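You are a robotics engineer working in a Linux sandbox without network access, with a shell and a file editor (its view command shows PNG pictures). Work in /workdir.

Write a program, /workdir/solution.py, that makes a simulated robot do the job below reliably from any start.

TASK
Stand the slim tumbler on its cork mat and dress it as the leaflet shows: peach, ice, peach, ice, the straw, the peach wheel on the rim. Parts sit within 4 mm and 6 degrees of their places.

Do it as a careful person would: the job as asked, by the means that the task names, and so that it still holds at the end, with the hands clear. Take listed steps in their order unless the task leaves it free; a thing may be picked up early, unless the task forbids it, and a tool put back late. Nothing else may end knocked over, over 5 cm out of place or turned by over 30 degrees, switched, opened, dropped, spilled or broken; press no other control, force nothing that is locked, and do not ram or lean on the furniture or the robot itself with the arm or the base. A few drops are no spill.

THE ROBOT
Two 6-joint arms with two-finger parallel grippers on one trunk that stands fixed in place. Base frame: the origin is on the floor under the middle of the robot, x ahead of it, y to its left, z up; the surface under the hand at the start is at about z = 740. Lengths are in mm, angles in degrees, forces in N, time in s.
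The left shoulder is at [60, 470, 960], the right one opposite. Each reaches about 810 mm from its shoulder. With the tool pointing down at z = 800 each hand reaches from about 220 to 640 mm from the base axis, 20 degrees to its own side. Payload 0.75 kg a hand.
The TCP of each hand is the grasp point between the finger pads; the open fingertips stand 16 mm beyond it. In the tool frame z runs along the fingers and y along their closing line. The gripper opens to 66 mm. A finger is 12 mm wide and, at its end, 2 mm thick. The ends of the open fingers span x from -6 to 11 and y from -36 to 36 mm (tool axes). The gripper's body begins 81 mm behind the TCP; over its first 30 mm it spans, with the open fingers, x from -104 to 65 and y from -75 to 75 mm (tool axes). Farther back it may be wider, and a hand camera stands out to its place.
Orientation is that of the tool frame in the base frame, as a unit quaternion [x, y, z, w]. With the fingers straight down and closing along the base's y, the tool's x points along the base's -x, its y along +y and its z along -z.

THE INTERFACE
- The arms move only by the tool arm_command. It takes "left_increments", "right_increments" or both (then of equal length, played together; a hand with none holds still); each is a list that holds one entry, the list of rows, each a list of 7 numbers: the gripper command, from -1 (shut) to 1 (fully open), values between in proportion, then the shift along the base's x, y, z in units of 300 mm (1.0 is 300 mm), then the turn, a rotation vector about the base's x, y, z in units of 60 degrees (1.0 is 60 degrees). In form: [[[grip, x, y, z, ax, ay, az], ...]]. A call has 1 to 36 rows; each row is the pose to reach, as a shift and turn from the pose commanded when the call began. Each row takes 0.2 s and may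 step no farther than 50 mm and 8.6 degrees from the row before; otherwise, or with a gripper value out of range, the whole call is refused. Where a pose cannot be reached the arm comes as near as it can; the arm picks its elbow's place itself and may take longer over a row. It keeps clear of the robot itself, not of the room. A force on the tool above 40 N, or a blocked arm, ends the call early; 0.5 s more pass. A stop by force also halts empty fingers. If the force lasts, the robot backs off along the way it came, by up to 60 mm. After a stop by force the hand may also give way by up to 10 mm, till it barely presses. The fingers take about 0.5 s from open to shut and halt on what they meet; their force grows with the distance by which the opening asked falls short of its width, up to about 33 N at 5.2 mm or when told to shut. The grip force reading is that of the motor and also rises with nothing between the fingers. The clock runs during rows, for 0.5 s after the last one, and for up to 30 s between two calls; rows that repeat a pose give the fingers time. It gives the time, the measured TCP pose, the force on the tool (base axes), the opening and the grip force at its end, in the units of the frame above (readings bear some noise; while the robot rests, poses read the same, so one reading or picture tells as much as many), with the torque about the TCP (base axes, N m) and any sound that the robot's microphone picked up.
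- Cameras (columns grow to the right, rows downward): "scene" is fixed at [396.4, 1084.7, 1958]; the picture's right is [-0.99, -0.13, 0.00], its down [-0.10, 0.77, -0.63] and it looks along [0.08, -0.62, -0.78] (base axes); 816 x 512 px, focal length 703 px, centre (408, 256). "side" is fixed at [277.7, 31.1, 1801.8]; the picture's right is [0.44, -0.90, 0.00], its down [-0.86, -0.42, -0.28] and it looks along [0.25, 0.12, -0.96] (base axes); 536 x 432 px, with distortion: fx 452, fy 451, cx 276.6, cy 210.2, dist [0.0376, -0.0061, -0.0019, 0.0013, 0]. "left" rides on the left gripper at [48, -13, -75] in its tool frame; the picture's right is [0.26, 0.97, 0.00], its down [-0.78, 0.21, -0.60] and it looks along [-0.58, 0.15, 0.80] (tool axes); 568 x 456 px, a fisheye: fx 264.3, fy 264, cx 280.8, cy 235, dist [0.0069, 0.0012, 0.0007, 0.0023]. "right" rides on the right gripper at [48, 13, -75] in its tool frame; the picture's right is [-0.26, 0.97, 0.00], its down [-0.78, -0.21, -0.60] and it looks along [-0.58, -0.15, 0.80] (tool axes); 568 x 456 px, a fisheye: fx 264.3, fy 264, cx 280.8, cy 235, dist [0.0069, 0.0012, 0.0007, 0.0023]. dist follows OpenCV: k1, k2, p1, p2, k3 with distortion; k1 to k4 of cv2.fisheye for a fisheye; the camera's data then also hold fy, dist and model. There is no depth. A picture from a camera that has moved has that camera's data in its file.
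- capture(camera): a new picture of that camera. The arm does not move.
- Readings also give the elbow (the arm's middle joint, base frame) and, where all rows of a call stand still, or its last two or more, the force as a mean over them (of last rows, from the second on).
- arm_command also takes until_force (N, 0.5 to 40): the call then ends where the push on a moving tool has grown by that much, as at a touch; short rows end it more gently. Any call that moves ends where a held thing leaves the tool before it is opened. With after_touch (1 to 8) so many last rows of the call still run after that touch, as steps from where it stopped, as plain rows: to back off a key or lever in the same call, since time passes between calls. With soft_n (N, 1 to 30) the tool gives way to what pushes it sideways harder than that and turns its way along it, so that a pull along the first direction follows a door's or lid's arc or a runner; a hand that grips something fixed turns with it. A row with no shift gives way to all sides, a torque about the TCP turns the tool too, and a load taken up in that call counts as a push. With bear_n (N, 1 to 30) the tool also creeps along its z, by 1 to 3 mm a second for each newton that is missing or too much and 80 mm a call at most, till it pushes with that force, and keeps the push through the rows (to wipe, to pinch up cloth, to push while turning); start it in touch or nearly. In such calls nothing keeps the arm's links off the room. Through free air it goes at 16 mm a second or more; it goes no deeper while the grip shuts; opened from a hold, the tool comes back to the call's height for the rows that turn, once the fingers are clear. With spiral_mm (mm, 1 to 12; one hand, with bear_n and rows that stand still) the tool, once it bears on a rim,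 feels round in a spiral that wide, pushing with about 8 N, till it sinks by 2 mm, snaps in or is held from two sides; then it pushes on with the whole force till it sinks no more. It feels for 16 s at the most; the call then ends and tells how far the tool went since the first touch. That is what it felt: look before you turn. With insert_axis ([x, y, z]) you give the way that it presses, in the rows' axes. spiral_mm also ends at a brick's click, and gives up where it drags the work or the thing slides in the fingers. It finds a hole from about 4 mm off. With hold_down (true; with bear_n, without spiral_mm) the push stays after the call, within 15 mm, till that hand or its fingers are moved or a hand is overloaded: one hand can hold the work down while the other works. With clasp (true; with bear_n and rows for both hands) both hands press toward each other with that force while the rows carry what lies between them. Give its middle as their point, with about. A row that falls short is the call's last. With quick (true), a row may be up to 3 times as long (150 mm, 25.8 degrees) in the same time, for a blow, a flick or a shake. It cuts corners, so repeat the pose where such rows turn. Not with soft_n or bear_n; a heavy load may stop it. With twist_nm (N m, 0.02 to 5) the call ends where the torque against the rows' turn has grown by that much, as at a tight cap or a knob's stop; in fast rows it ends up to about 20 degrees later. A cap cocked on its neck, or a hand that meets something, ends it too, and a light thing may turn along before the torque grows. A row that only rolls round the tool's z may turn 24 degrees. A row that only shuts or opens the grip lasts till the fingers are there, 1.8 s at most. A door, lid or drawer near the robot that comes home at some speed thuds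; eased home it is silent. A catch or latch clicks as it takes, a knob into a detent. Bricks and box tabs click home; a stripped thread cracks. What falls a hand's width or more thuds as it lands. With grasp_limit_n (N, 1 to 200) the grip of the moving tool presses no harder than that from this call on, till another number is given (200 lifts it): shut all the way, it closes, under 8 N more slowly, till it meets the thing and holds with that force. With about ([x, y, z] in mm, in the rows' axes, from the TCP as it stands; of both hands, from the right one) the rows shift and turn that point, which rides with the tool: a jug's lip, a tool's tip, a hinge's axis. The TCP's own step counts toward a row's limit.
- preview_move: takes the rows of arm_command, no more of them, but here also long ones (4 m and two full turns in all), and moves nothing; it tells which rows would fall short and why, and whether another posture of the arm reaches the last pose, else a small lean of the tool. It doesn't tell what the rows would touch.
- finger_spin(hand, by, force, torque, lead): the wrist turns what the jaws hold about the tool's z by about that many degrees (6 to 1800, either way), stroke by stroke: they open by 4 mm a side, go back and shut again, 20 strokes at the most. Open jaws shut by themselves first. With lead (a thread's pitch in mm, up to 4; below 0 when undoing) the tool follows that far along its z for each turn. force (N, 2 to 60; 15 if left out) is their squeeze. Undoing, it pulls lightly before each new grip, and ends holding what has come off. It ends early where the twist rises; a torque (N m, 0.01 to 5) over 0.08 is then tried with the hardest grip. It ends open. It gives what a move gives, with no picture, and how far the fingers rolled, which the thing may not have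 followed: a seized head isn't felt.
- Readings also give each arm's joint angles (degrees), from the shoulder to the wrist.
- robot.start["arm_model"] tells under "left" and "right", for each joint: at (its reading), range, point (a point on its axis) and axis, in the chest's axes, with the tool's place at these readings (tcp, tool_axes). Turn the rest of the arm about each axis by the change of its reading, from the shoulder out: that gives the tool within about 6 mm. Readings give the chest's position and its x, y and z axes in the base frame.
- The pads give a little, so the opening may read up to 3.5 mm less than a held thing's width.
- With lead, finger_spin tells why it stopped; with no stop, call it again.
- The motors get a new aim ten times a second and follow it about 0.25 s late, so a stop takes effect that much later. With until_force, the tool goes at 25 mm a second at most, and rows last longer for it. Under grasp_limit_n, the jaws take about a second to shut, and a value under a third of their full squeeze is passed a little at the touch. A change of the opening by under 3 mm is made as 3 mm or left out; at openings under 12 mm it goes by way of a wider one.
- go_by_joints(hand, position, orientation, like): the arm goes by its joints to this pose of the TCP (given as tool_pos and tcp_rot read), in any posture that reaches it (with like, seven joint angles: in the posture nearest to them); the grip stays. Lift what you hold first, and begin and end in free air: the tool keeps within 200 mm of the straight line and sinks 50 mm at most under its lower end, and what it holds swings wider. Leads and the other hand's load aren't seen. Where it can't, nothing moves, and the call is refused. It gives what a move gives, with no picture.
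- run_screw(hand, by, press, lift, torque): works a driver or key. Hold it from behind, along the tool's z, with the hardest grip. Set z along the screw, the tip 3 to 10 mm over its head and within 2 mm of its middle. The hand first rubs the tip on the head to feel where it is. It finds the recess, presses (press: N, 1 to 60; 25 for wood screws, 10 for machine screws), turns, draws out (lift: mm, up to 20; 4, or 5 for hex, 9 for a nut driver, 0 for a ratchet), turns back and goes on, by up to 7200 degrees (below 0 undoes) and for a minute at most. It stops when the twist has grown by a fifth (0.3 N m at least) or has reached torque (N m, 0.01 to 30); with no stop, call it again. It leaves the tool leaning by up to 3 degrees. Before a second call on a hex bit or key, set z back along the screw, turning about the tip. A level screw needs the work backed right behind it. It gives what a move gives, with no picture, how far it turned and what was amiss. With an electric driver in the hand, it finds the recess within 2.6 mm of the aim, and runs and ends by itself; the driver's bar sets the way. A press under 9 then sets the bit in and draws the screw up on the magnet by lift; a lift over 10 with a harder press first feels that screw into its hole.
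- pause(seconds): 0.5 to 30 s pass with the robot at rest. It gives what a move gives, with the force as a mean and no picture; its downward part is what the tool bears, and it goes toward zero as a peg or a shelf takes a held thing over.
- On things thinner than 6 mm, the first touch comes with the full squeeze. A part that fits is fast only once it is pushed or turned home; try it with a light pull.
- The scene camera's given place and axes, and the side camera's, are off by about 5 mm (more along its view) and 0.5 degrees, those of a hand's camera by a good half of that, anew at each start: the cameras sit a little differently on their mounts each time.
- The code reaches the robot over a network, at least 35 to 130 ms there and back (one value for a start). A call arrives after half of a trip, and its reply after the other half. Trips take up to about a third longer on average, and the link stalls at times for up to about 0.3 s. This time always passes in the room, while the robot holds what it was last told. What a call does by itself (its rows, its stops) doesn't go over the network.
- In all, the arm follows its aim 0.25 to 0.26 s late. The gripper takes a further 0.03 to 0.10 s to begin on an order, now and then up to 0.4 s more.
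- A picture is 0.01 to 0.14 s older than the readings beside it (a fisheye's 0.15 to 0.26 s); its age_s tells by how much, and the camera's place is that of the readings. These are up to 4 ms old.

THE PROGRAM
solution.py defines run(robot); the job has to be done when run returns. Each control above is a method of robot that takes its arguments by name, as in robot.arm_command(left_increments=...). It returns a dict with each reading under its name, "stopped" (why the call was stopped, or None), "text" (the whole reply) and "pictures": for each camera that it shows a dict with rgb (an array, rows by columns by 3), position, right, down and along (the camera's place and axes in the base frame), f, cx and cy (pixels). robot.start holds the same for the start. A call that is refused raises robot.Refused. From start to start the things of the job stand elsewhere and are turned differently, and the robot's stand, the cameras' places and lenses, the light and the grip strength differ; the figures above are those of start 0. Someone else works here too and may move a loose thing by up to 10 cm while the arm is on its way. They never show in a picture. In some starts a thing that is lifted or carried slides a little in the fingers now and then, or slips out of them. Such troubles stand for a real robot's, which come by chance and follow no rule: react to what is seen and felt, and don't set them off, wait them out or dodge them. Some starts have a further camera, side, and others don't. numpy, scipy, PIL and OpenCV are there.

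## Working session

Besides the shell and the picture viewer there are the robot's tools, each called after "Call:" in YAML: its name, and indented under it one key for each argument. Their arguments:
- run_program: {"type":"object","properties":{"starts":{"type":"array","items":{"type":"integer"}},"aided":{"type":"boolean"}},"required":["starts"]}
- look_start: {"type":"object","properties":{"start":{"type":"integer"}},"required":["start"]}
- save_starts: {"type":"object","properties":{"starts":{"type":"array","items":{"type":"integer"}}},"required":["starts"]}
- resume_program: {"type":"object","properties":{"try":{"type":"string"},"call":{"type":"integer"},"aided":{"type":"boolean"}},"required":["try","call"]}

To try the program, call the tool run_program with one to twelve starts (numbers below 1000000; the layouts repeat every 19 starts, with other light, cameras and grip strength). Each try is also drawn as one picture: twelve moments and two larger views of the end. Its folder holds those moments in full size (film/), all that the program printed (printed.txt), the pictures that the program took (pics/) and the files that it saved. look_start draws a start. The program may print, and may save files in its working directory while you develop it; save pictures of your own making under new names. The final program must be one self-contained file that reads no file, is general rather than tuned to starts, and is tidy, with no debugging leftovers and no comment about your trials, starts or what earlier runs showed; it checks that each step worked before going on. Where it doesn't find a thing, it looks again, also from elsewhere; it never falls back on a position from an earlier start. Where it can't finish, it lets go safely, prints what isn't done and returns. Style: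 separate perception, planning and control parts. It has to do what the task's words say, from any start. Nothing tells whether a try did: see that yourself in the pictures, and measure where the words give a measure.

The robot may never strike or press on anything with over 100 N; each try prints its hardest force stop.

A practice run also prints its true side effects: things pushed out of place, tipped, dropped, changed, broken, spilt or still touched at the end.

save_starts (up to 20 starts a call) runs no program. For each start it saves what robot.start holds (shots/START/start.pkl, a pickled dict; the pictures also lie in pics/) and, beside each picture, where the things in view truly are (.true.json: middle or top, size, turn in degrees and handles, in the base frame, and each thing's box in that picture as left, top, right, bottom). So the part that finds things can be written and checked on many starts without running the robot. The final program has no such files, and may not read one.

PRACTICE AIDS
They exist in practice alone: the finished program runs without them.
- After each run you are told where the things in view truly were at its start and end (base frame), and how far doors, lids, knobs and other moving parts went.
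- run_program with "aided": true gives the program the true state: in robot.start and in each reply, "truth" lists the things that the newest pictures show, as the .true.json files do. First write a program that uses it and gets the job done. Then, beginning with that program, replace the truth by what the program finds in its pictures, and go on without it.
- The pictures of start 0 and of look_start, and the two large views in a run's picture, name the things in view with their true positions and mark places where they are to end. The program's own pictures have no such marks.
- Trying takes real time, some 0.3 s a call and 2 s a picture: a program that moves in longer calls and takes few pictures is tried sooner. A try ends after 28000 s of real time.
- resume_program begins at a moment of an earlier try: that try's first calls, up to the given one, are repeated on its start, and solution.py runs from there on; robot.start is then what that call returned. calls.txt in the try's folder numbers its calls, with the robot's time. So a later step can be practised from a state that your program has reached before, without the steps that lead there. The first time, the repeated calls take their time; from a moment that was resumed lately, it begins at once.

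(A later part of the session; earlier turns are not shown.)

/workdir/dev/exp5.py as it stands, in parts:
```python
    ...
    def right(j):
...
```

```bash
cd /workdir; cat src/p6_job.py
```

```text
# ======================================================================================
# The job: finding, taking and carrying
# ======================================================================================

@dataclass
class Grip:
    """How a thing is taken."""
    opening: float          # of the fingers on their way in
    width: float            # of the thing between them
    depth: float            # how far the thing stands out over the pads
    force: float = None     # to shut the fingers with; none for a pinch

    @property
    def raised(self):
        """How far the pads lie over the middle of a cube."""
        return self.width / 2 - self.depth


class Worker:
    """The skills that the steps share."""
    HOMES = {PEACH: "board", WHEEL: "board", ICE: "pan", STRAW: "stand"}
    CLOSE_VIEWS = [(140, 25, 0), (110, 30, 30), (110, 30, -30)]     # height, lean, swing
    LOOKOUTS = {"left": [(540, 310), (450, 90), (560, 520), (620, 130), (400, 300), (400, 520)],
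                "right": [(520, -110), (420, -200), (420, 0)]}
    PARKING = {"left": (400, 480), "right": (400, -340)}

    def __init__(self, robot):
        self.robot = robot
        self.world = World(robot.start)
        self.eyes = Eyes(robot, self.world)
        self.arms = {side: Arm(robot, self.world, side) for side in SIDES}
        self.left, self.right = self.arms["left"], self.arms["right"]
        self.things, self.where, self.place = self.world.things, self.world.where, self.world.place
        self.fixed_cameras = [camera for camera in self.world.cameras if camera not in SIDES]
        self.done, self.doubts, self.attempt = set(), {}, 0

    def park(self, arm):
        point = np.array([*self.PARKING[arm.side], 1010.0])
        goal = hand_at(point, arm.plan.outward(point), 15)
        if length(twist_between(arm.tool, goal)) > 30:
            arm.travel(goal)

    def survey(self):
        """Takes stock with the fixed cameras and from over the middle of the table."""
        large = [self.things[name] for name in ("glass", "mat", "board", "pan", "stand")]
        for camera in self.fixed_cameras:
            self.eyes.look(camera, self.world.develop(camera, self.robot.start["pictures"][camera]))
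            for thing in large:
                if thing.pose is None:
                    self.eyes.spot(thing)
        self.park(self.right)
        self.view(self.left, np.array([*self.LOOKOUTS["left"][0], TABLE]), 290)

    def view(self, arm, point, height, lean=15.0, swing=0.0):
        """Looks at a place with a hand's camera, and drops from the world what is plainly not there."""
        arm.travel(arm.plan.view(point * [1, 1, 0] + TABLE * UP, height, lean, swing))
        for thing, seen in self.eyes.look(arm.side).items():
            if seen is False and thing.holder is None and thing.fit.visible > 0.8 and thing not in self.done:
                print("gone", thing.name, round(thing.fit.support, 2))  # dbg
                self.world.lose(thing)

    def find(self, thing):
        """Searches from one viewpoint after another till the thing's place is known."""
        if thing.pose is None and not any(self.search(thing)):
            raise Trouble(f"the {thing.name} is not to be found")

    def search(self, thing):
        arm = self.right if thing.kind in (STAND, STRAW) else self.left
        small, last = thing.kind in self.HOMES, None if thing.last_pose is None else thing.last_pose[:3, 3]
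        if small:
            home = self.things[self.HOMES[thing.kind]]
            for height, lean, swing in self.CLOSE_VIEWS:
                self.find(home)
                self.view(arm, self.place(home), height + 110 * (thing.kind is STRAW), lean, swing)
                if home.pose is not None:
                    self.spot_contents(home)
                yield thing.pose is not None
        elif last is not None:
            yield self.eyes.spot(thing, around(last, 130))
        if last is not None:
            self.view(arm, last, 200 if small else 290)
            yield self.eyes.spot(thing, around(last, 160))
        for point in self.LOOKOUTS[arm.side]:
            for camera in () if small else self.fixed_cameras:
                self.eyes.look(camera)
                yield self.eyes.spot(thing)
            self.view(arm, np.array([*point, TABLE]), 200 if small else 290)
            yield self.eyes.spot(thing)

    def spot_contents(self, home):
        for name in ("wheel", "peach 1", "peach 2", "ice 1", "ice 2", "straw"):
            thing, point = self.things[name], self.place(home)
            if self.HOMES[thing.kind] == home.name and thing.pose is None and thing not in self.done:
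                if thing.kind is STRAW:
                    self.eyes.spot_at(thing, pose(point + (STRAW.height - STAND.height) * UP), [3, 3, 0.3, 2, 2, 0])
                else:
                    self.eyes.spot(thing, around(point, 1.4 * home.kind.radius), self.world.ground(point))

    def miss(self, thing):
        if thing.holder is None:
            self.world.lose(thing)
        raise Trouble(f"the {thing.name} is not where it was")

    def verify(self, thing, seen):
        """Fails if a thing was missing in a picture, unless it has been found at this place since such a doubt."""
        if seen[thing] is False and length(self.place(thing) - self.doubts.get(thing, 0)) > 8:
            self.doubts[thing] = self.place(thing)
            self.miss(thing)

    def confirm(self, arm, thing):
        self.verify(thing, self.eyes.look(arm.side))

    def take(self, arm, thing, choose, grip):
        """Comes in to the hand's pose that choose gives, and shuts the fingers.

        The hand comes down from above, but to the straw along the fingers, which keeps it in sight.
        """
        def backed(distance):
            T = self.where(thing) @ grasp
            return shifted(T, distance * (-T[:3, 2] if thing.kind is STRAW else UP))

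        grasp = inverse(self.where(thing)) @ choose()
        arm.opening = FULL_WIDTH
        arm.travel(arm.plan.within_reach(backed(grip.depth + 70)))
        self.world.loosen(thing.span, [1.5, 1.5, 0, 0, 0, 0])
        self.confirm(arm, thing)
        if not grip.force:
            arm.prime()
        arm.opening = grip.opening
        grasp = inverse(self.where(thing)) @ choose()
        for distance in (grip.depth + 35, grip.depth + 12, 0):
            arm.slide(backed(distance), 14.0)
            if distance < grip.depth + 20:
                arm.settle(backed(distance))
            self.confirm(arm, thing)
        arm.settle(backed(0), across=1.0, down=1.5, angle=1.0)
        held = inverse(arm.tool) @ self.where(thing)
        if grip.force:
            arm.shut(grip.force)
        else:
            arm.pinch(grip.width)
        print("took", thing.name, "off", (held @ grasp)[:3, 3], "width", arm.width)  # dbg
        if not (-5 < arm.width - grip.width < 6 and arm.bears(0.4)):
            arm.open(grip.opening)
            arm.slide(backed(grip.depth + 12), 14.0)
            self.miss(thing)
        self.world.put(thing, centred(held, thing.kind), [0.8, 0.5, 0.8, 0.7, 1.0, 1.0], arm.side)
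        arm.held_width = arm.width
        if thing.kind is STRAW:
            self.eyes.stripes = None
            self.check_load(arm)

    def check_load(self, arm, target=None):
        """Measures how the load lies in the fingers now, and where the thing is that it goes to."""
        thing = self.world.load(arm.side)
        lever = thing.pose[:3, 3] - PAD
        self.world.loosen(thing.span, [0.05 if thing.kind is STRAW else 0.4, 0.1, 0.6, 0.2, 0.7, 0.2], lever)
        seen = self.eyes.look(arm.side)
        if (arm.width < 0.6 * arm.held_width
                or thing.kind in (WHEEL, STRAW) and not (self.eyes.shows_load(thing) and arm.bears(0.25))):
            self.world.lose(thing)
            raise Trouble(f"the {thing.name} has slipped out of the fingers")
        if seen[thing] is False and thing.kind is not ICE:
            self.world.loosen(thing.span, [5, 0.5, 8, 2, 8, 2], lever)
            seen[thing] = self.world.measure(self.eyes.picture, thing)
            print("slid?", thing.name, seen[thing])  # dbg
        self.verify(target, seen)

    def set_down(self, arm, near):
        """Lowers the load onto a free place of the table near a point, and lets go."""
        thing = self.world.load(arm.side)
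        height = TABLE + 1 - thing.kind.bulk[:, 2].min()
        points = np.array(list(itertools.product(range(400, 640, 40), range(-200, 640, 40), [height])))
        options = [(length((point - near)[:2]) / 20 + abs(swing) / 10,
                    holding(thing.pose, pose(point), arm.plan.outward(point) + swing))
                   for point in points for swing in (0, -30, 30)]
        goal = arm.plan.choose(options, FULL_WIDTH)
        arm.travel(shifted(goal, 20 * UP), level=thing.kind is GLASS, step=14.0)
        arm.reach(goal, 6.0)
        arm.open()
        self.world.put(thing, shifted(goal @ thing.pose, -UP), [3, 3, 1, 0.15, 0.15, 5])
        arm.rise(75, 14.0)

    def recover(self):
        """Finds out what the hands still hold."""
        for arm in self.arms.values():
            with suppress(Trouble):
                if self.world.load(arm.side) is not None:
                    self.check_load(arm)
            if self.world.load(arm.side) is None and arm.opening < 15:
                arm.open(arm.width + 10)

    def withdraw(self):
        """Empties the hands and takes them clear."""
        for arm in self.arms.values():
            with suppress(Trouble):
                if self.world.load(arm.side) is not None:
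                    self.set_down(arm, arm.tool[:3, 3])
                arm.open()
                self.park(arm)


# ======================================================================================
# The job: its steps
# ======================================================================================

class Job(Worker):
    TRIES = 8
    PIECES = ("peach 1", "ice 1", "peach 2", "ice 2")
    PIECE_GRIPS = {PEACH: Grip(40, PEACH_SIDE, 11, force=3), ICE: Grip(48, ICE_SIDE, 18, force=12)}
    GLASS_GRIP = Grip(FULL_WIDTH, 2 * GLASS_RADIUS, 44, force=32)
    STRAW_GRIP = Grip(40, 2 * STRAW_RADIUS, 12)
    WHEEL_GRIP = Grip(30, WHEEL_THICKNESS, 13)

    def __init__(self, robot):
        super().__init__(robot)
        self.glass, self.mat, self.straw, self.wheel = (self.things[n] for n in ("glass", "mat", "straw", "wheel"))
        self.filled, self.obstacles, self.leeway = 0.0, [], 7.0

    def seat(self):
        return self.place(self.mat) + (GLASS_HEIGHT - MAT_RECESS) * UP

    def take_glass(self):
        """Grips the glass deeply, in case it slides. A straw that may stand in it leaves less room for that."""
        arm, glass, seat = self.left, self.glass, self.seat
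        grip = self.GLASS_GRIP if self.straw.last_pose is None else replace(self.GLASS_GRIP, depth=28)

        def choose():
            point, heading = self.place(glass) - grip.depth * UP, arm.plan.outward(seat())
            options = [(abs(lean - 20) / 3 + abs(swing) / 10 + arm.plan.strain(hand_at(seat(), heading, lean)),
                        hand_at(point, arm.plan.outward(point) + swing, lean))
                       for lean in range(10, 50, 5) for swing in (-30, -15, 0, 15, 30)]
            return arm.plan.choose(options, FULL_WIDTH, [glass])

        self.find(glass)
        self.take(arm, glass, choose, grip)
        arm.rise(26, 10.0)

    def stand_glass(self):
        arm, glass, mat, seat = self.left, self.glass, self.mat, self.seat

        def over_seat(height):
            heading = arm.plan.outward(seat())      # the held glass hangs with its foot a little toward the robot
            return holding(glass.pose, pose(seat() + height * UP + 1.5 * direction(heading)), heading)

        self.find(mat)
        if glass.holder is None:
            self.take_glass()
        self.check_load(arm)
        riders = [thing for thing in (self.straw, self.wheel) if self.left_at_glass(thing)]
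        for thing in riders:
            self.world.loosen(thing.span, [4, 4, 1, 1, 1, 3])
        arm.travel(over_seat(22), level=True, step=14.0, gap=10.0, ignore=riders)
        for height in (14, 9, 9):
            self.check_load(arm, mat)
            self.world.measure_foot(self.eyes.picture)
            arm.reach(over_seat(height), 8.0)
        arm.reach(over_seat(3.5), 3.0)
        arm.slide(over_seat(-1.5), 3.0)
        foot = placed(self.where(glass), -GLASS_HEIGHT * UP)
        arm.open()
        self.world.put(glass, pose([*foot[:2], seat()[2]]), [2, 2, 1, 0.15, 0.15, 0])
        self.world.loosen(mat.span, [1.5, 1.5, 0, 0, 0, 0])
        for height in (16, 60):
            arm.rise(height, 14.0)
            self.confirm(arm, glass)
            self.world.measure_foot(self.eyes.picture)
        print("glass offset", self.place(glass) - seat())  # dbg
        if self.glass_offset() > 1.8 + 0.3 * self.attempt:
            raise Trouble("the glass is not in the middle of its mat")

    def find_glass(self):
        """Finds the glass, and stands it back in the middle of its mat if it has moved."""
        self.find(self.glass)
        allowed = 4.5 if self.left_at_glass(self.straw) else 3.2 + 0.15 * self.attempt
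        if not any(map(self.world.load, SIDES)) and self.glass_offset() > allowed:
            self.view(self.left, self.place(self.mat), 290)
            if self.glass_offset() > allowed:
                self.stand_glass()
        elif self.glass.holder is not None:
            self.stand_glass()

    def glass_offset(self):
        self.find(self.mat)
        return length((self.place(self.glass) - self.seat())[:2])

    def left_at_glass(self, thing):
        """Whether the thing was let go of, or last seen, at the glass."""
        T = thing.last_pose if thing.pose is None else thing.pose
        return thing.holder is None and T is not None and length(T[:2, 3] - self.place(self.glass)[:2]) < 70

    def look_into_glass(self, aside=0.0):
        if self.world.load("left") is None:
            self.left.opening = FULL_WIDTH
        self.left.travel(self.left.plan.view_down(self.place(self.glass) + 120 * UP + aside))
        self.confirm(self.left, self.glass)

    def has_landed(self, piece):
        """Looks for the piece in the glass, and notes how it lies. Its fall may have shifted the glass."""
        self.world.loosen(self.glass.span, [1, 1, 0, 0, 0, 0])
        self.look_into_glass()
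        T = self.eyes.spot_in_glass(piece, GLASS_DEPTH - self.filled - 15)
        if T is not None:
            self.filled += 30.5
            self.obstacles.append((placed(T, piece.kind.shape), 1.5 if piece.kind is ICE else 0.0))
            self.done.add(piece)
        return T is not None

    def grasps(self, piece, for_drop):
        """The ways to take a piece, with their costs. For the drop, the hand's lean has to suit the glass too."""
        plan, grip, T, rim = self.left.plan, self.PIECE_GRIPS[piece.kind], self.where(piece), self.place(self.glass)
< truncated lines 312-334 >
...ing):
            return arm.plan.kinematics.shoulder + 440 * direction(arm.plan.outward(self.seat()) + swing)

        if not self.can_take(piece, for_drop=False) and self.can_take(piece, for_drop=False, ignore=[self.glass]):
            self.take_glass()
            self.check_load(arm)
            self.set_down(arm, in_the_open(40))
        self.take_piece(piece, for_drop=False)
        self.check_load(arm)
        self.set_down(arm, in_the_open(18))
        self.find_glass()

    def add_piece(self, piece):
        arm, glass, grip = self.left, self.glass, self.PIECE_GRIPS[piece.kind]

        def over_glass(height):
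            return holding(piece.pose, pose(self.place(glass) + height * UP), arm.plan.outward(self.place(glass)))

        self.find_glass()
        if piece.pose is None and self.left_at_glass(piece) and self.has_landed(piece):
            return
        if piece.holder is None:
            self.find(piece)
            if not self.can_take(piece, for_drop=True):
                self.bring_near(piece)
            self.take_piece(piece, for_drop=True)
        self.check_load(arm)
        arm.travel(over_glass(52))
        for height in (26, 26, 10, 2.5 - grip.raised):
            self.check_load(arm, glass)
            arm.reach(over_glass(height))
        arm.open(grip.width + 9)
        self.world.lose(piece)
        arm.rise(35, 12.0)
        if not self.has_landed(piece):
            raise Trouble(f"the {piece.name} has not landed in the glass")

    def fetch_straw(self):
        arm, straw = self.right, self.straw

        def choose():
            T = self.where(straw)
            heading = arm.plan.outward(T[:3, 3]) - bearing(T[:3, 0])
            options = [(abs(swing - 30) / 10 + abs(lean - 70) / 5, T @ hand_at(0 * UP, heading + swing, lean))
                       for swing in range(-45, 61, 15) for lean in (60, 70)]
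            return arm.plan.choose(options, 40, [straw], rise=110)

        self.park(self.left)
        self.find(straw)
        self.take(arm, straw, choose, self.STRAW_GRIP)
        for _ in range(3):
            arm.slide(shifted(arm.tool, 24 * self.where(straw)[:3, 2]), 8.0)
            self.check_load(arm)

    def hand_over(self):
        giver, taker, straw = self.right, self.left, self.straw
        meeting = pose((420, 0, 930), turn(25 * direction(190)))
        giver.travel(holding(straw.pose, meeting, 90))
        self.check_load(giver)
        self.world.loosen(straw.span, [6, 6, 6, 1, 1, 1])      # the two arms may disagree

        def choose():
            T = self.where(straw)
            facing = heading_of(inverse(T) @ giver.tool) + 180
            return T @ hand_at((STRAW_LENGTH / 2 - self.STRAW_GRIP.depth) * UP, facing, 29)

        self.take(taker, straw, choose, self.STRAW_GRIP)
        giver.open(30)
        giver.slide(giver.tool @ pose((0, 0, -50)), 14.0)
        giver.opening = FULL_WIDTH
        self.park(giver)

    def straw_depth(self):
        """How deep the straw's tip is in the glass; zero if it is outside."""
        tip = placed(self.where(self.straw), [STRAW_TIP])
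        return (self.place(self.glass)[2] - tip[0, 2]) * self.world.inside("glass", tip)[0]

    def sink_straw(self, side):
        """Slides the straw down along the wall till it stops."""
        arm, straw, glass = self.left, self.straw, self.glass
        out = direction(side)

        def upright(depth):
            centre = self.place(glass) + 18 * out + (STRAW_LENGTH / 2 - depth) * UP
            return holding(straw.pose, pose(centre), arm.plan.outward(centre))

        self.check_load(arm)
        arm.travel(upright(-25))
        for depth in (-8, -8, 8):
            self.check_load(arm, glass)
            arm.reach(upright(depth), 7.0)
        entry = shifted(upright(0), 2.5 * out - self.place(glass))
        room = placed(entry, PAD)[2] - 14
        start, slid = straw.pose, 0.0
        for depth in [*np.arange(9, min(GLASS_DEPTH + 4, room), 11.5), min(GLASS_DEPTH + 4, room)]:
            goal = shifted(entry, self.place(glass) - depth * UP)
            goal = swung(goal, placed(goal, PAD), (1.8 + depth / 60) * np.cross(out, UP))
            arm.slide(goal, 6.0, rest=1)
            arm.settle(goal, across=1.5, down=5.0, angle=1.0, tries=2)
            self.check_load(arm)
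            before, slid = slid, placed(inverse(start), PAD)[2] - placed(inverse(straw.pose), PAD)[2]
            print("  straw", depth, round(self.straw_depth(), 1), "slid", round(slid, 1), round(straw.fit.support, 2))  # dbg
            if slid - before > 3 or slid > 7:
                break
        if self.straw_depth() < GLASS_DEPTH - 20:
            self.obstacles.append((ring(4, 0) + GLASS_BORE * out, 0.0))
            arm.rise(depth + 20, 10.0)
            raise Trouble("a piece is in the straw's way")

    def stand_straw(self, side):
        """Stands the held straw upright at the wall on this side, and lets go.

        It can swivel between the pads. So they close along the wall, and lean its tip against it
        to straighten it, before they take it in to its place.
        """
        arm, straw, glass = self.left, self.straw, self.glass
        out = direction(side)

        def upright(heading, play, height):
            tip = self.place(glass) + (GLASS_BORE - STRAW_RADIUS - play) * out + (height - GLASS_DEPTH) * UP
            goal = holding(centred(straw.pose, STRAW), pose(tip - STRAW_TIP), heading)
            pads, swivel = placed(goal, PAD), goal[:3, 1]
            goal = swung(goal, pads, 1.5 * np.sign(np.cross(out, UP) @ swivel) * swivel)
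            return shifted(goal, max(self.place(glass)[2] + 10 - pads[2], 0) * UP)

        options = [(max(abs(wrapped(heading - side, 180)) - 25, 0) / 5 + abs(swing) / 30,
                    upright(heading, 2, 3), heading)
                   for swing in range(-60, 61, 10) for heading in [heading_of(arm.tool) + swing]]
        lifted, heading = arm.plan.choose(options, 14, [glass], rise=35)
        print("stand", round(side), round(wrapped(heading - side, 180)), round(wrapped(heading - heading_of(arm.tool))))  # dbg
        arm.slide(lifted, 6.0)
        self.check_load(arm, glass)
        goal = upright(heading, 0.5, 4)
        for shift in (0, -2 * out, -2 * out - 6 * UP):
            arm.slide(shifted(goal, shift), 3.0)
            arm.settle(shifted(goal, shift), across=0.5, down=1.5, angle=0.5, tries=4)
        self.check_load(arm)
        self.release_straw()

    def release_straw(self):
        arm, straw = self.left, self.straw
        arm.open(14)
        self.world.lose(straw)
        arm.rise(35, 8.0)
        arm.open()

    def straw_in_glass(self):
        """Looks for the straw in the glass from over the far side. A second look from aside shows all its lean."""
        straw = self.straw
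        self.world.lose(straw)
        far = bearing(self.place(self.glass) - straw.last_pose[:3, 3])
        self.look_into_glass(20 * direction(far))
        if self.eyes.spot_straw_in_glass(straw):
            self.look_into_glass(20 * direction(far + 100))
            print("lean", round(angle_between(straw.pose[:3, 2], UP), 1), round(straw.fit.support, 2))  # dbg
        return straw.pose is not None

    def straw_lean(self):
        if not self.straw_in_glass():
            raise Trouble("the straw does not show in the glass")
        return angle_between(self.straw.pose[:3, 2], UP)

    def right_straw(self):
        """Stands the straw up again till it stays so. The tip is moved in turns toward where it fell."""
        arm, straw = self.left, self.straw

        def choose():
            T = self.where(straw)
            heading, top = arm.plan.outward(T[:3, 3]) - bearing(T[:3, 0]), STRAW_LENGTH / 2 - self.STRAW_GRIP.depth
            options = [(abs(swing) / 10, T @ hand_at(top * UP, heading + swing, 29)) for swing in (0, -20, 20)]
            return arm.plan.choose(options, 40, [straw], rise=30)

        for allowed, height in zip((2.2, 2.2, 2.2, 2.5, 3.5, 4.5, 4.5, 4.5), itertools.cycle((30, 60, 0, 90))):
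            if self.straw_lean() < allowed:
                arm.wait(20)
                if self.straw_lean() < allowed:
                    return
            side = bearing(placed(straw.pose, STRAW_TIP + height * UP) - self.place(self.glass))
            with suppress(Trouble):
                self.take(arm, straw, choose, self.STRAW_GRIP)
                self.stand_straw(side)
            if arm.opening < 15:
                self.release_straw()

    def add_straw(self):
        straw = self.straw
        self.find_glass()
        if not (self.left_at_glass(straw) and self.straw_in_glass()):
            if straw.holder is None:
                self.fetch_straw()
            if straw.holder == "right":
                self.hand_over()
            side = straw_gap(self.obstacles, self.left.plan.outward(self.place(self.glass)))
            if self.straw_depth() < GLASS_DEPTH - 20:
                self.sink_straw(side)
            self.stand_straw(side)
        self.right_straw()
        self.done.add(straw)

    def wheel_is_seated(self):
        T = self.where(self.wheel)
        offset = T[:3, 3] - self.place(self.glass)
        error = length([length(offset[:2]) - RIM_RADIUS, offset[2] - WHEEL_RADIUS + WHEEL_SLIT])
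        askew = angle_between(np.cross(offset, UP), T[:3, 1])
        if error < 20: print("wheel seat", round(length(offset[:2]), 1), round(offset[2], 1), round(wrapped(bearing(T[:3, 0]) - bearing(offset), 180), 1), round(min(askew, 180 - askew), 1))  # dbg
        return error < 3.5 and min(askew, 180 - askew) < 5.5

    def offside(self, point):
        """How far round the rim a point is from the side opposite the straw."""
        middle = self.place(self.glass)
        return abs(wrapped(bearing(point - middle) - bearing(middle - self.place(self.straw))))

    def wheel_is_placed(self):
        """Finds the wheel, and tells whether it sits on the rim as nearly opposite the straw as was in reach."""
        wheel = self.wheel
        if self.straw.pose is None:
            self.straw_lean()
        if wheel.pose is None and self.left_at_glass(wheel):
            self.look_into_glass()
            self.eyes.spot_at(wheel, wheel.last_pose, [4, 4, 4, 3, 3, 6])
        self.find(wheel)
        print("offside", round(self.offside(self.place(wheel)), 1), self.leeway)  # dbg
        return wheel.holder is None and self.wheel_is_seated() and self.offside(self.place(wheel)) < self.leeway

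    def add_wheel(self):
        arm, wheel, glass = self.left, self.wheel, self.glass

        def on_rim(side, height):
            return self.place(glass) + RIM_RADIUS * direction(side) + (WHEEL_RADIUS - WHEEL_SLIT + height) * UP

        def places(held):
            opposite = bearing(self.place(glass) - self.place(self.straw))
            return [(1.5 * abs(side - opposite), holding(held, pose(on_rim(side, 0)), side + flip), side, side + flip)
                    for side, flip in itertools.product(opposite + np.arange(-45, 46, 3), (0, 180))]

        def choose():
            T, options = self.where(wheel), []
            for lean in range(0, 50, 5):
                cost, _ = arm.plan.cheapest(places(inverse(hand_at(12 * UP, 0, lean))), 22, [glass, wheel], rise=45)
                options += [(abs(lean - 22) / 3 + min(cost, 99), T @ hand_at(12 * UP, flip, lean)) for flip in (0, 180)]
            return arm.plan.choose(options, 30, [wheel], rise=40)

        def over_rim(height):
            return holding(wheel.pose, pose(on_rim(side, height)), heading)

        self.find_glass()
        if self.wheel_is_placed():
            return
        if wheel.holder is None:
            self.take(arm, wheel, choose, self.WHEEL_GRIP)
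            arm.rise(40, 8.0)
        self.check_load(arm)
        _, side, heading = arm.plan.choose(places(wheel.pose), 22, [glass], rise=45)
        self.leeway = self.offside(on_rim(side, 0)) + 7
        print("wheel side", round(wrapped(side - arm.plan.outward(self.place(glass)))), round(self.leeway - 7), "lean", round(angle_between(-over_rim(0)[:3, 2], UP)))  # dbg
        arm.travel(over_rim(45))
        for height in (28, 25, 24):
            self.check_load(arm, glass)
            arm.reach(over_rim(height), 5.0)
        for height in (15, 8, 3):
            arm.reach(over_rim(height), 3.0)
            self.world.loosen_along(wheel, 3 * UP)
            self.check_load(arm)
            print("  wheel", height, round(self.place(wheel)[2] - on_rim(side, 0)[2], 1), wheel.pose[:3, 3], round(wheel.fit.visible, 2), round(wheel.fit.support, 2))  # dbg
            if self.place(wheel)[2] > on_rim(side, min(height + 6, WHEEL_SLIT - 2))[2]:
                arm.rise(25, 8.0)
                raise Trouble("the wheel's slit has not taken the rim")
        arm.reach(over_rim(0), 3.0)
        seated = self.where(wheel)
        arm.open(arm.width + 10)
        self.world.put(wheel, seated, [1.5, 1.5, 1.5, 0.7, 0.7, 2])
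        arm.rise(35, 8.0)
        arm.open()
        self.confirm(arm, wheel)
        self.look_into_glass()
        self.confirm(arm, wheel)
        if not self.wheel_is_seated():
            raise Trouble("the wheel does not sit right on the rim")

    def inspect(self):
        """Puts right what has come out of place since its step was done, and tells what stays so."""
        for _ in range(3):
            self.find_glass()
            if self.wheel.holder is None and self.straw_lean() > 4.5:
                self.right_straw()
            if self.wheel_is_placed():
                break
            self.add_wheel()
        if angle_between(self.where(self.straw)[:3, 2], UP) > 6:
            print("Not done: the straw does not stand upright.")
        print("glass offset", self.place(self.glass) - self.seat())  # dbg
        if self.glass_offset() > 4:
            print("Not done: the glass is not in the middle of its mat.")

    def complete(self, step):
        self.doubts.clear()
        for self.attempt in range(self.TRIES):
            try:
                step()
                return True
            except Trouble as trouble:
                print(f"Trying again, as {trouble}.")
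                self.recover()
        return False

    def steps(self):
        pieces = [(name, partial(self.add_piece, self.things[name])) for name in self.PIECES]
        return [("the survey", self.survey), ("the glass on its mat", self.stand_glass), *pieces,
                ("the straw", self.add_straw), ("the wheel", self.add_wheel), ("the last look", self.inspect)]

    def run(self):
        steps = self.steps()
        for index, (title, step) in enumerate(steps):
            if not self.complete(step):
                print("Not done:", ", ".join(title for title, _ in steps[index:]))
                break
        self.withdraw()
        self.eyes.look("scene")  # dbg


def run(robot):
    Job(robot).run()
```

```bash
cd /workdir; cat runs/081_start61/calls.txt | cut -c1-150 | tail -150; ls runs/081_start61/pics | tail -60
```

```text
241 276.7 s capture
242 278.0 s arm_command
243 279.0 s arm_command
244 279.9 s arm_command
245 280.9 s arm_command
246 281.8 s arm_command
247 283.0 s arm_command
248 284.5 s arm_command
249 289.2 s arm_command
250 289.2 s capture
251 293.6 s arm_command
252 295.8 s arm_command
253 295.8 s capture
254 301.1 s arm_command
255 301.1 s capture
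256 306.4 s arm_command
257 306.4 s capture
258 311.6 s arm_command
259 311.6 s capture
260 313.2 s arm_command
261 314.3 s arm_command
262 315.9 s arm_command
263 317.1 s arm_command
264 318.0 s arm_command
265 319.6 s arm_command
266 319.7 s capture
267 321.1 s arm_command
268 322.1 s arm_command
269 323.1 s arm_command
270 324.0 s arm_command
271 325.0 s arm_command
272 325.9 s arm_command
273 326.0 s capture
274 327.4 s arm_command
275 328.4 s arm_command
276 329.4 s arm_command
277 330.4 s arm_command
278 330.4 s capture
279 331.8 s arm_command
280 332.9 s arm_command
281 334.3 s arm_command
282 335.4 s arm_command
283 336.4 s arm_command
284 337.5 s arm_command
285 338.5 s arm_command
286 339.6 s arm_command
287 340.4 s arm_command
288 341.5 s arm_command
289 342.7 s arm_command
290 343.4 s arm_command
291 344.6 s arm_command
292 345.7 s arm_command
293 346.5 s arm_command
294 347.6 s arm_command
295 348.8 s arm_command
296 349.5 s arm_command
297 350.7 s arm_command
298 351.8 s arm_command
299 352.6 s arm_command
300 353.3 s arm_command
301 354.1 s arm_command
302 354.8 s arm_command
303 356.0 s arm_command
304 357.4 s arm_command
305 362.6 s arm_command
306 362.6 s capture
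307 365.7 s arm_command
308 365.7 s capture
309 370.0 s arm_command
310 370.0 s capture
311 372.7 s arm_command
312 372.7 s capture
313 378.9 s arm_command
314 378.9 s capture
315 385.6 s arm_command
316 385.6 s capture
317 388.1 s arm_command
318 388.1 s capture
319 393.2 s arm_command
320 393.3 s capture
321 398.4 s arm_command
322 398.4 s capture
323 403.4 s arm_command
324 403.4 s capture
325 405.1 s arm_command
326 406.2 s arm_command
327 407.8 s arm_command
328 409.4 s arm_command
329 409.4 s capture
330 410.9 s arm_command
331 411.9 s arm_command
332 411.9 s capture
333 413.4 s arm_command
334 414.5 s arm_command
335 415.5 s arm_command
336 416.4 s arm_command
337 417.4 s arm_command
338 418.3 s arm_command
339 418.4 s capture
340 419.4 s arm_command
341 420.6 s arm_command
342 421.8 s arm_command
343 422.9 s arm_command
344 424.1 s arm_command
345 424.9 s arm_command
346 426.0 s arm_command
347 427.4 s arm_command
348 432.6 s arm_command
349 432.6 s capture
350 435.7 s arm_command
351 435.7 s capture
352 440.2 s arm_command
353 440.2 s capture
354 443.1 s arm_command
355 443.1 s capture
356 449.1 s arm_command
357 449.2 s capture
358 455.8 s arm_command
359 455.8 s capture
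360 458.2 s arm_command
361 458.3 s capture
362 463.2 s arm_command
363 463.2 s capture
364 468.2 s arm_command
365 468.2 s capture
366 473.1 s arm_command
367 473.2 s capture
368 474.6 s arm_command
369 476.2 s arm_command
370 476.3 s capture
371 477.7 s arm_command
372 478.7 s arm_command
373 479.7 s arm_command
374 479.7 s capture
375 481.2 s arm_command
376 482.1 s arm_command
377 483.1 s arm_command
378 483.1 s capture
379 484.4 s arm_command
380 485.6 s arm_command
381 486.5 s arm_command
382 487.6 s arm_command
383 488.4 s arm_command
384 489.1 s arm_command
385 489.9 s arm_command
386 491.1 s arm_command
387 492.4 s arm_command
388 493.4 s arm_command
389 494.5 s arm_command
390 500.9 s arm_command
295_right.json
295_right.png
302_right.json
302_right.png
309_right.json
309_right.png
315_right.json
315_right.png
344_right.json
344_right.png
347_right.json
347_right.png
349_right.json
349_right.png
351_right.json
351_right.png
353_right.json
353_right.png
356_right.json
356_right.png
358_right.json
358_right.png
360_right.json
360_right.png
362_right.json
362_right.png
364_right.json
364_right.png
370_right.json
370_right.png
373_right.json
373_right.png
380_right.json
380_right.png
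391_right.json
391_right.png
393_right.json
393_right.png
395_right.json
395_right.png
397_right.json
397_right.png
399_right.json
399_right.png
402_right.json
402_right.png
404_right.json
404_right.png
406_right.json
406_right.png
408_right.json
408_right.png
410_right.json
410_right.png
413_right.json
413_right.png
417_right.json
417_right.png
422_right.json
422_right.png
```

View /workdir/runs/081_start61/film.png

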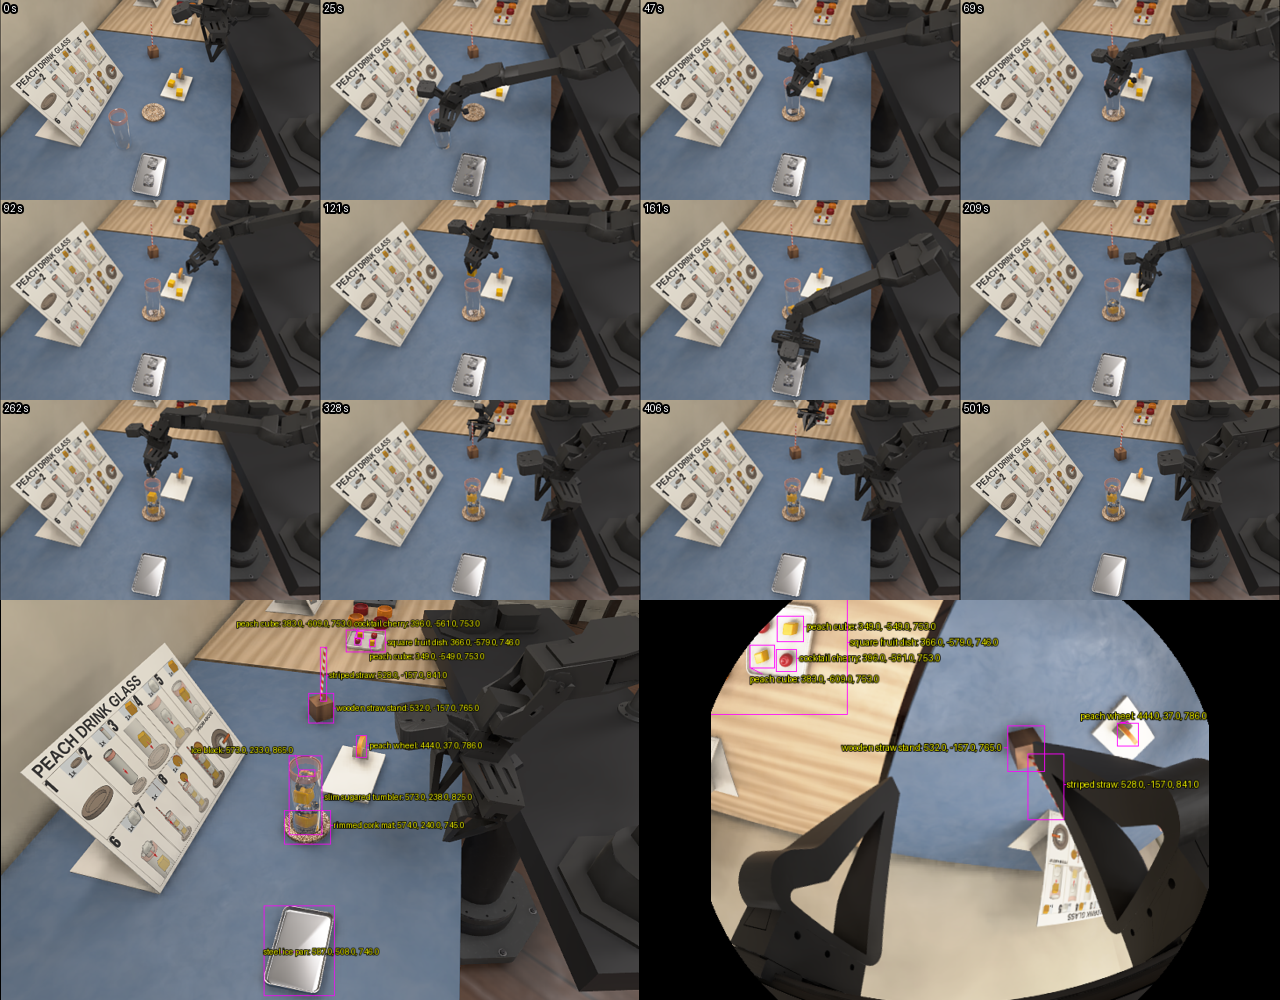

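```bash
cd /workdir; ls runs/081_start61/pics/*right.png; python - <<'E'
import cv2, glob, numpy as np
fs = sorted(glob.glob('runs/081_start61/pics/*right.png'))
fs=[f for f in fs if int(f.split('/')[-1][:3])>200][:20]
ims=[]
for f in fs:
    im=cv2.imread(f); im=cv2.resize(im,(378,304),interpolation=cv2.INTER_AREA); cv2.putText(im,f.split('/')[-1][:3],(5,20),0,.7,(0,255,255),2); ims.append(im)
while len(ims)%5: ims.append(ims[0]*0)
cv2.imwrite('tmp/a.png',np.vstack([np.hstack(ims[i:i+5]) for i in range(0,len(ims),5)]))
E
```

```text
runs/081_start61/pics/000_right.png
runs/081_start61/pics/288_right.png
runs/081_start61/pics/290_right.png
runs/081_start61/pics/292_right.png
runs/081_start61/pics/295_right.png
runs/081_start61/pics/302_right.png
runs/081_start61/pics/309_right.png
runs/081_start61/pics/315_right.png
runs/081_start61/pics/344_right.png
runs/081_start61/pics/347_right.png
runs/081_start61/pics/349_right.png
runs/081_start61/pics/351_right.png
runs/081_start61/pics/353_right.png
runs/081_start61/pics/356_right.png
runs/081_start61/pics/358_right.png
runs/081_start61/pics/360_right.png
runs/081_start61/pics/362_right.png
runs/081_start61/pics/364_right.png
runs/081_start61/pics/370_right.png
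runs/081_start61/pics/373_right.png
runs/081_start61/pics/380_right.png
runs/081_start61/pics/391_right.png
runs/081_start61/pics/393_right.png
runs/081_start61/pics/395_right.png
runs/081_start61/pics/397_right.png
runs/081_start61/pics/399_right.png
runs/081_start61/pics/402_right.png
runs/081_start61/pics/404_right.png
runs/081_start61/pics/406_right.png
runs/081_start61/pics/408_right.png
runs/081_start61/pics/410_right.png
runs/081_start61/pics/413_right.png
runs/081_start61/pics/417_right.png
runs/081_start61/pics/422_right.png
```

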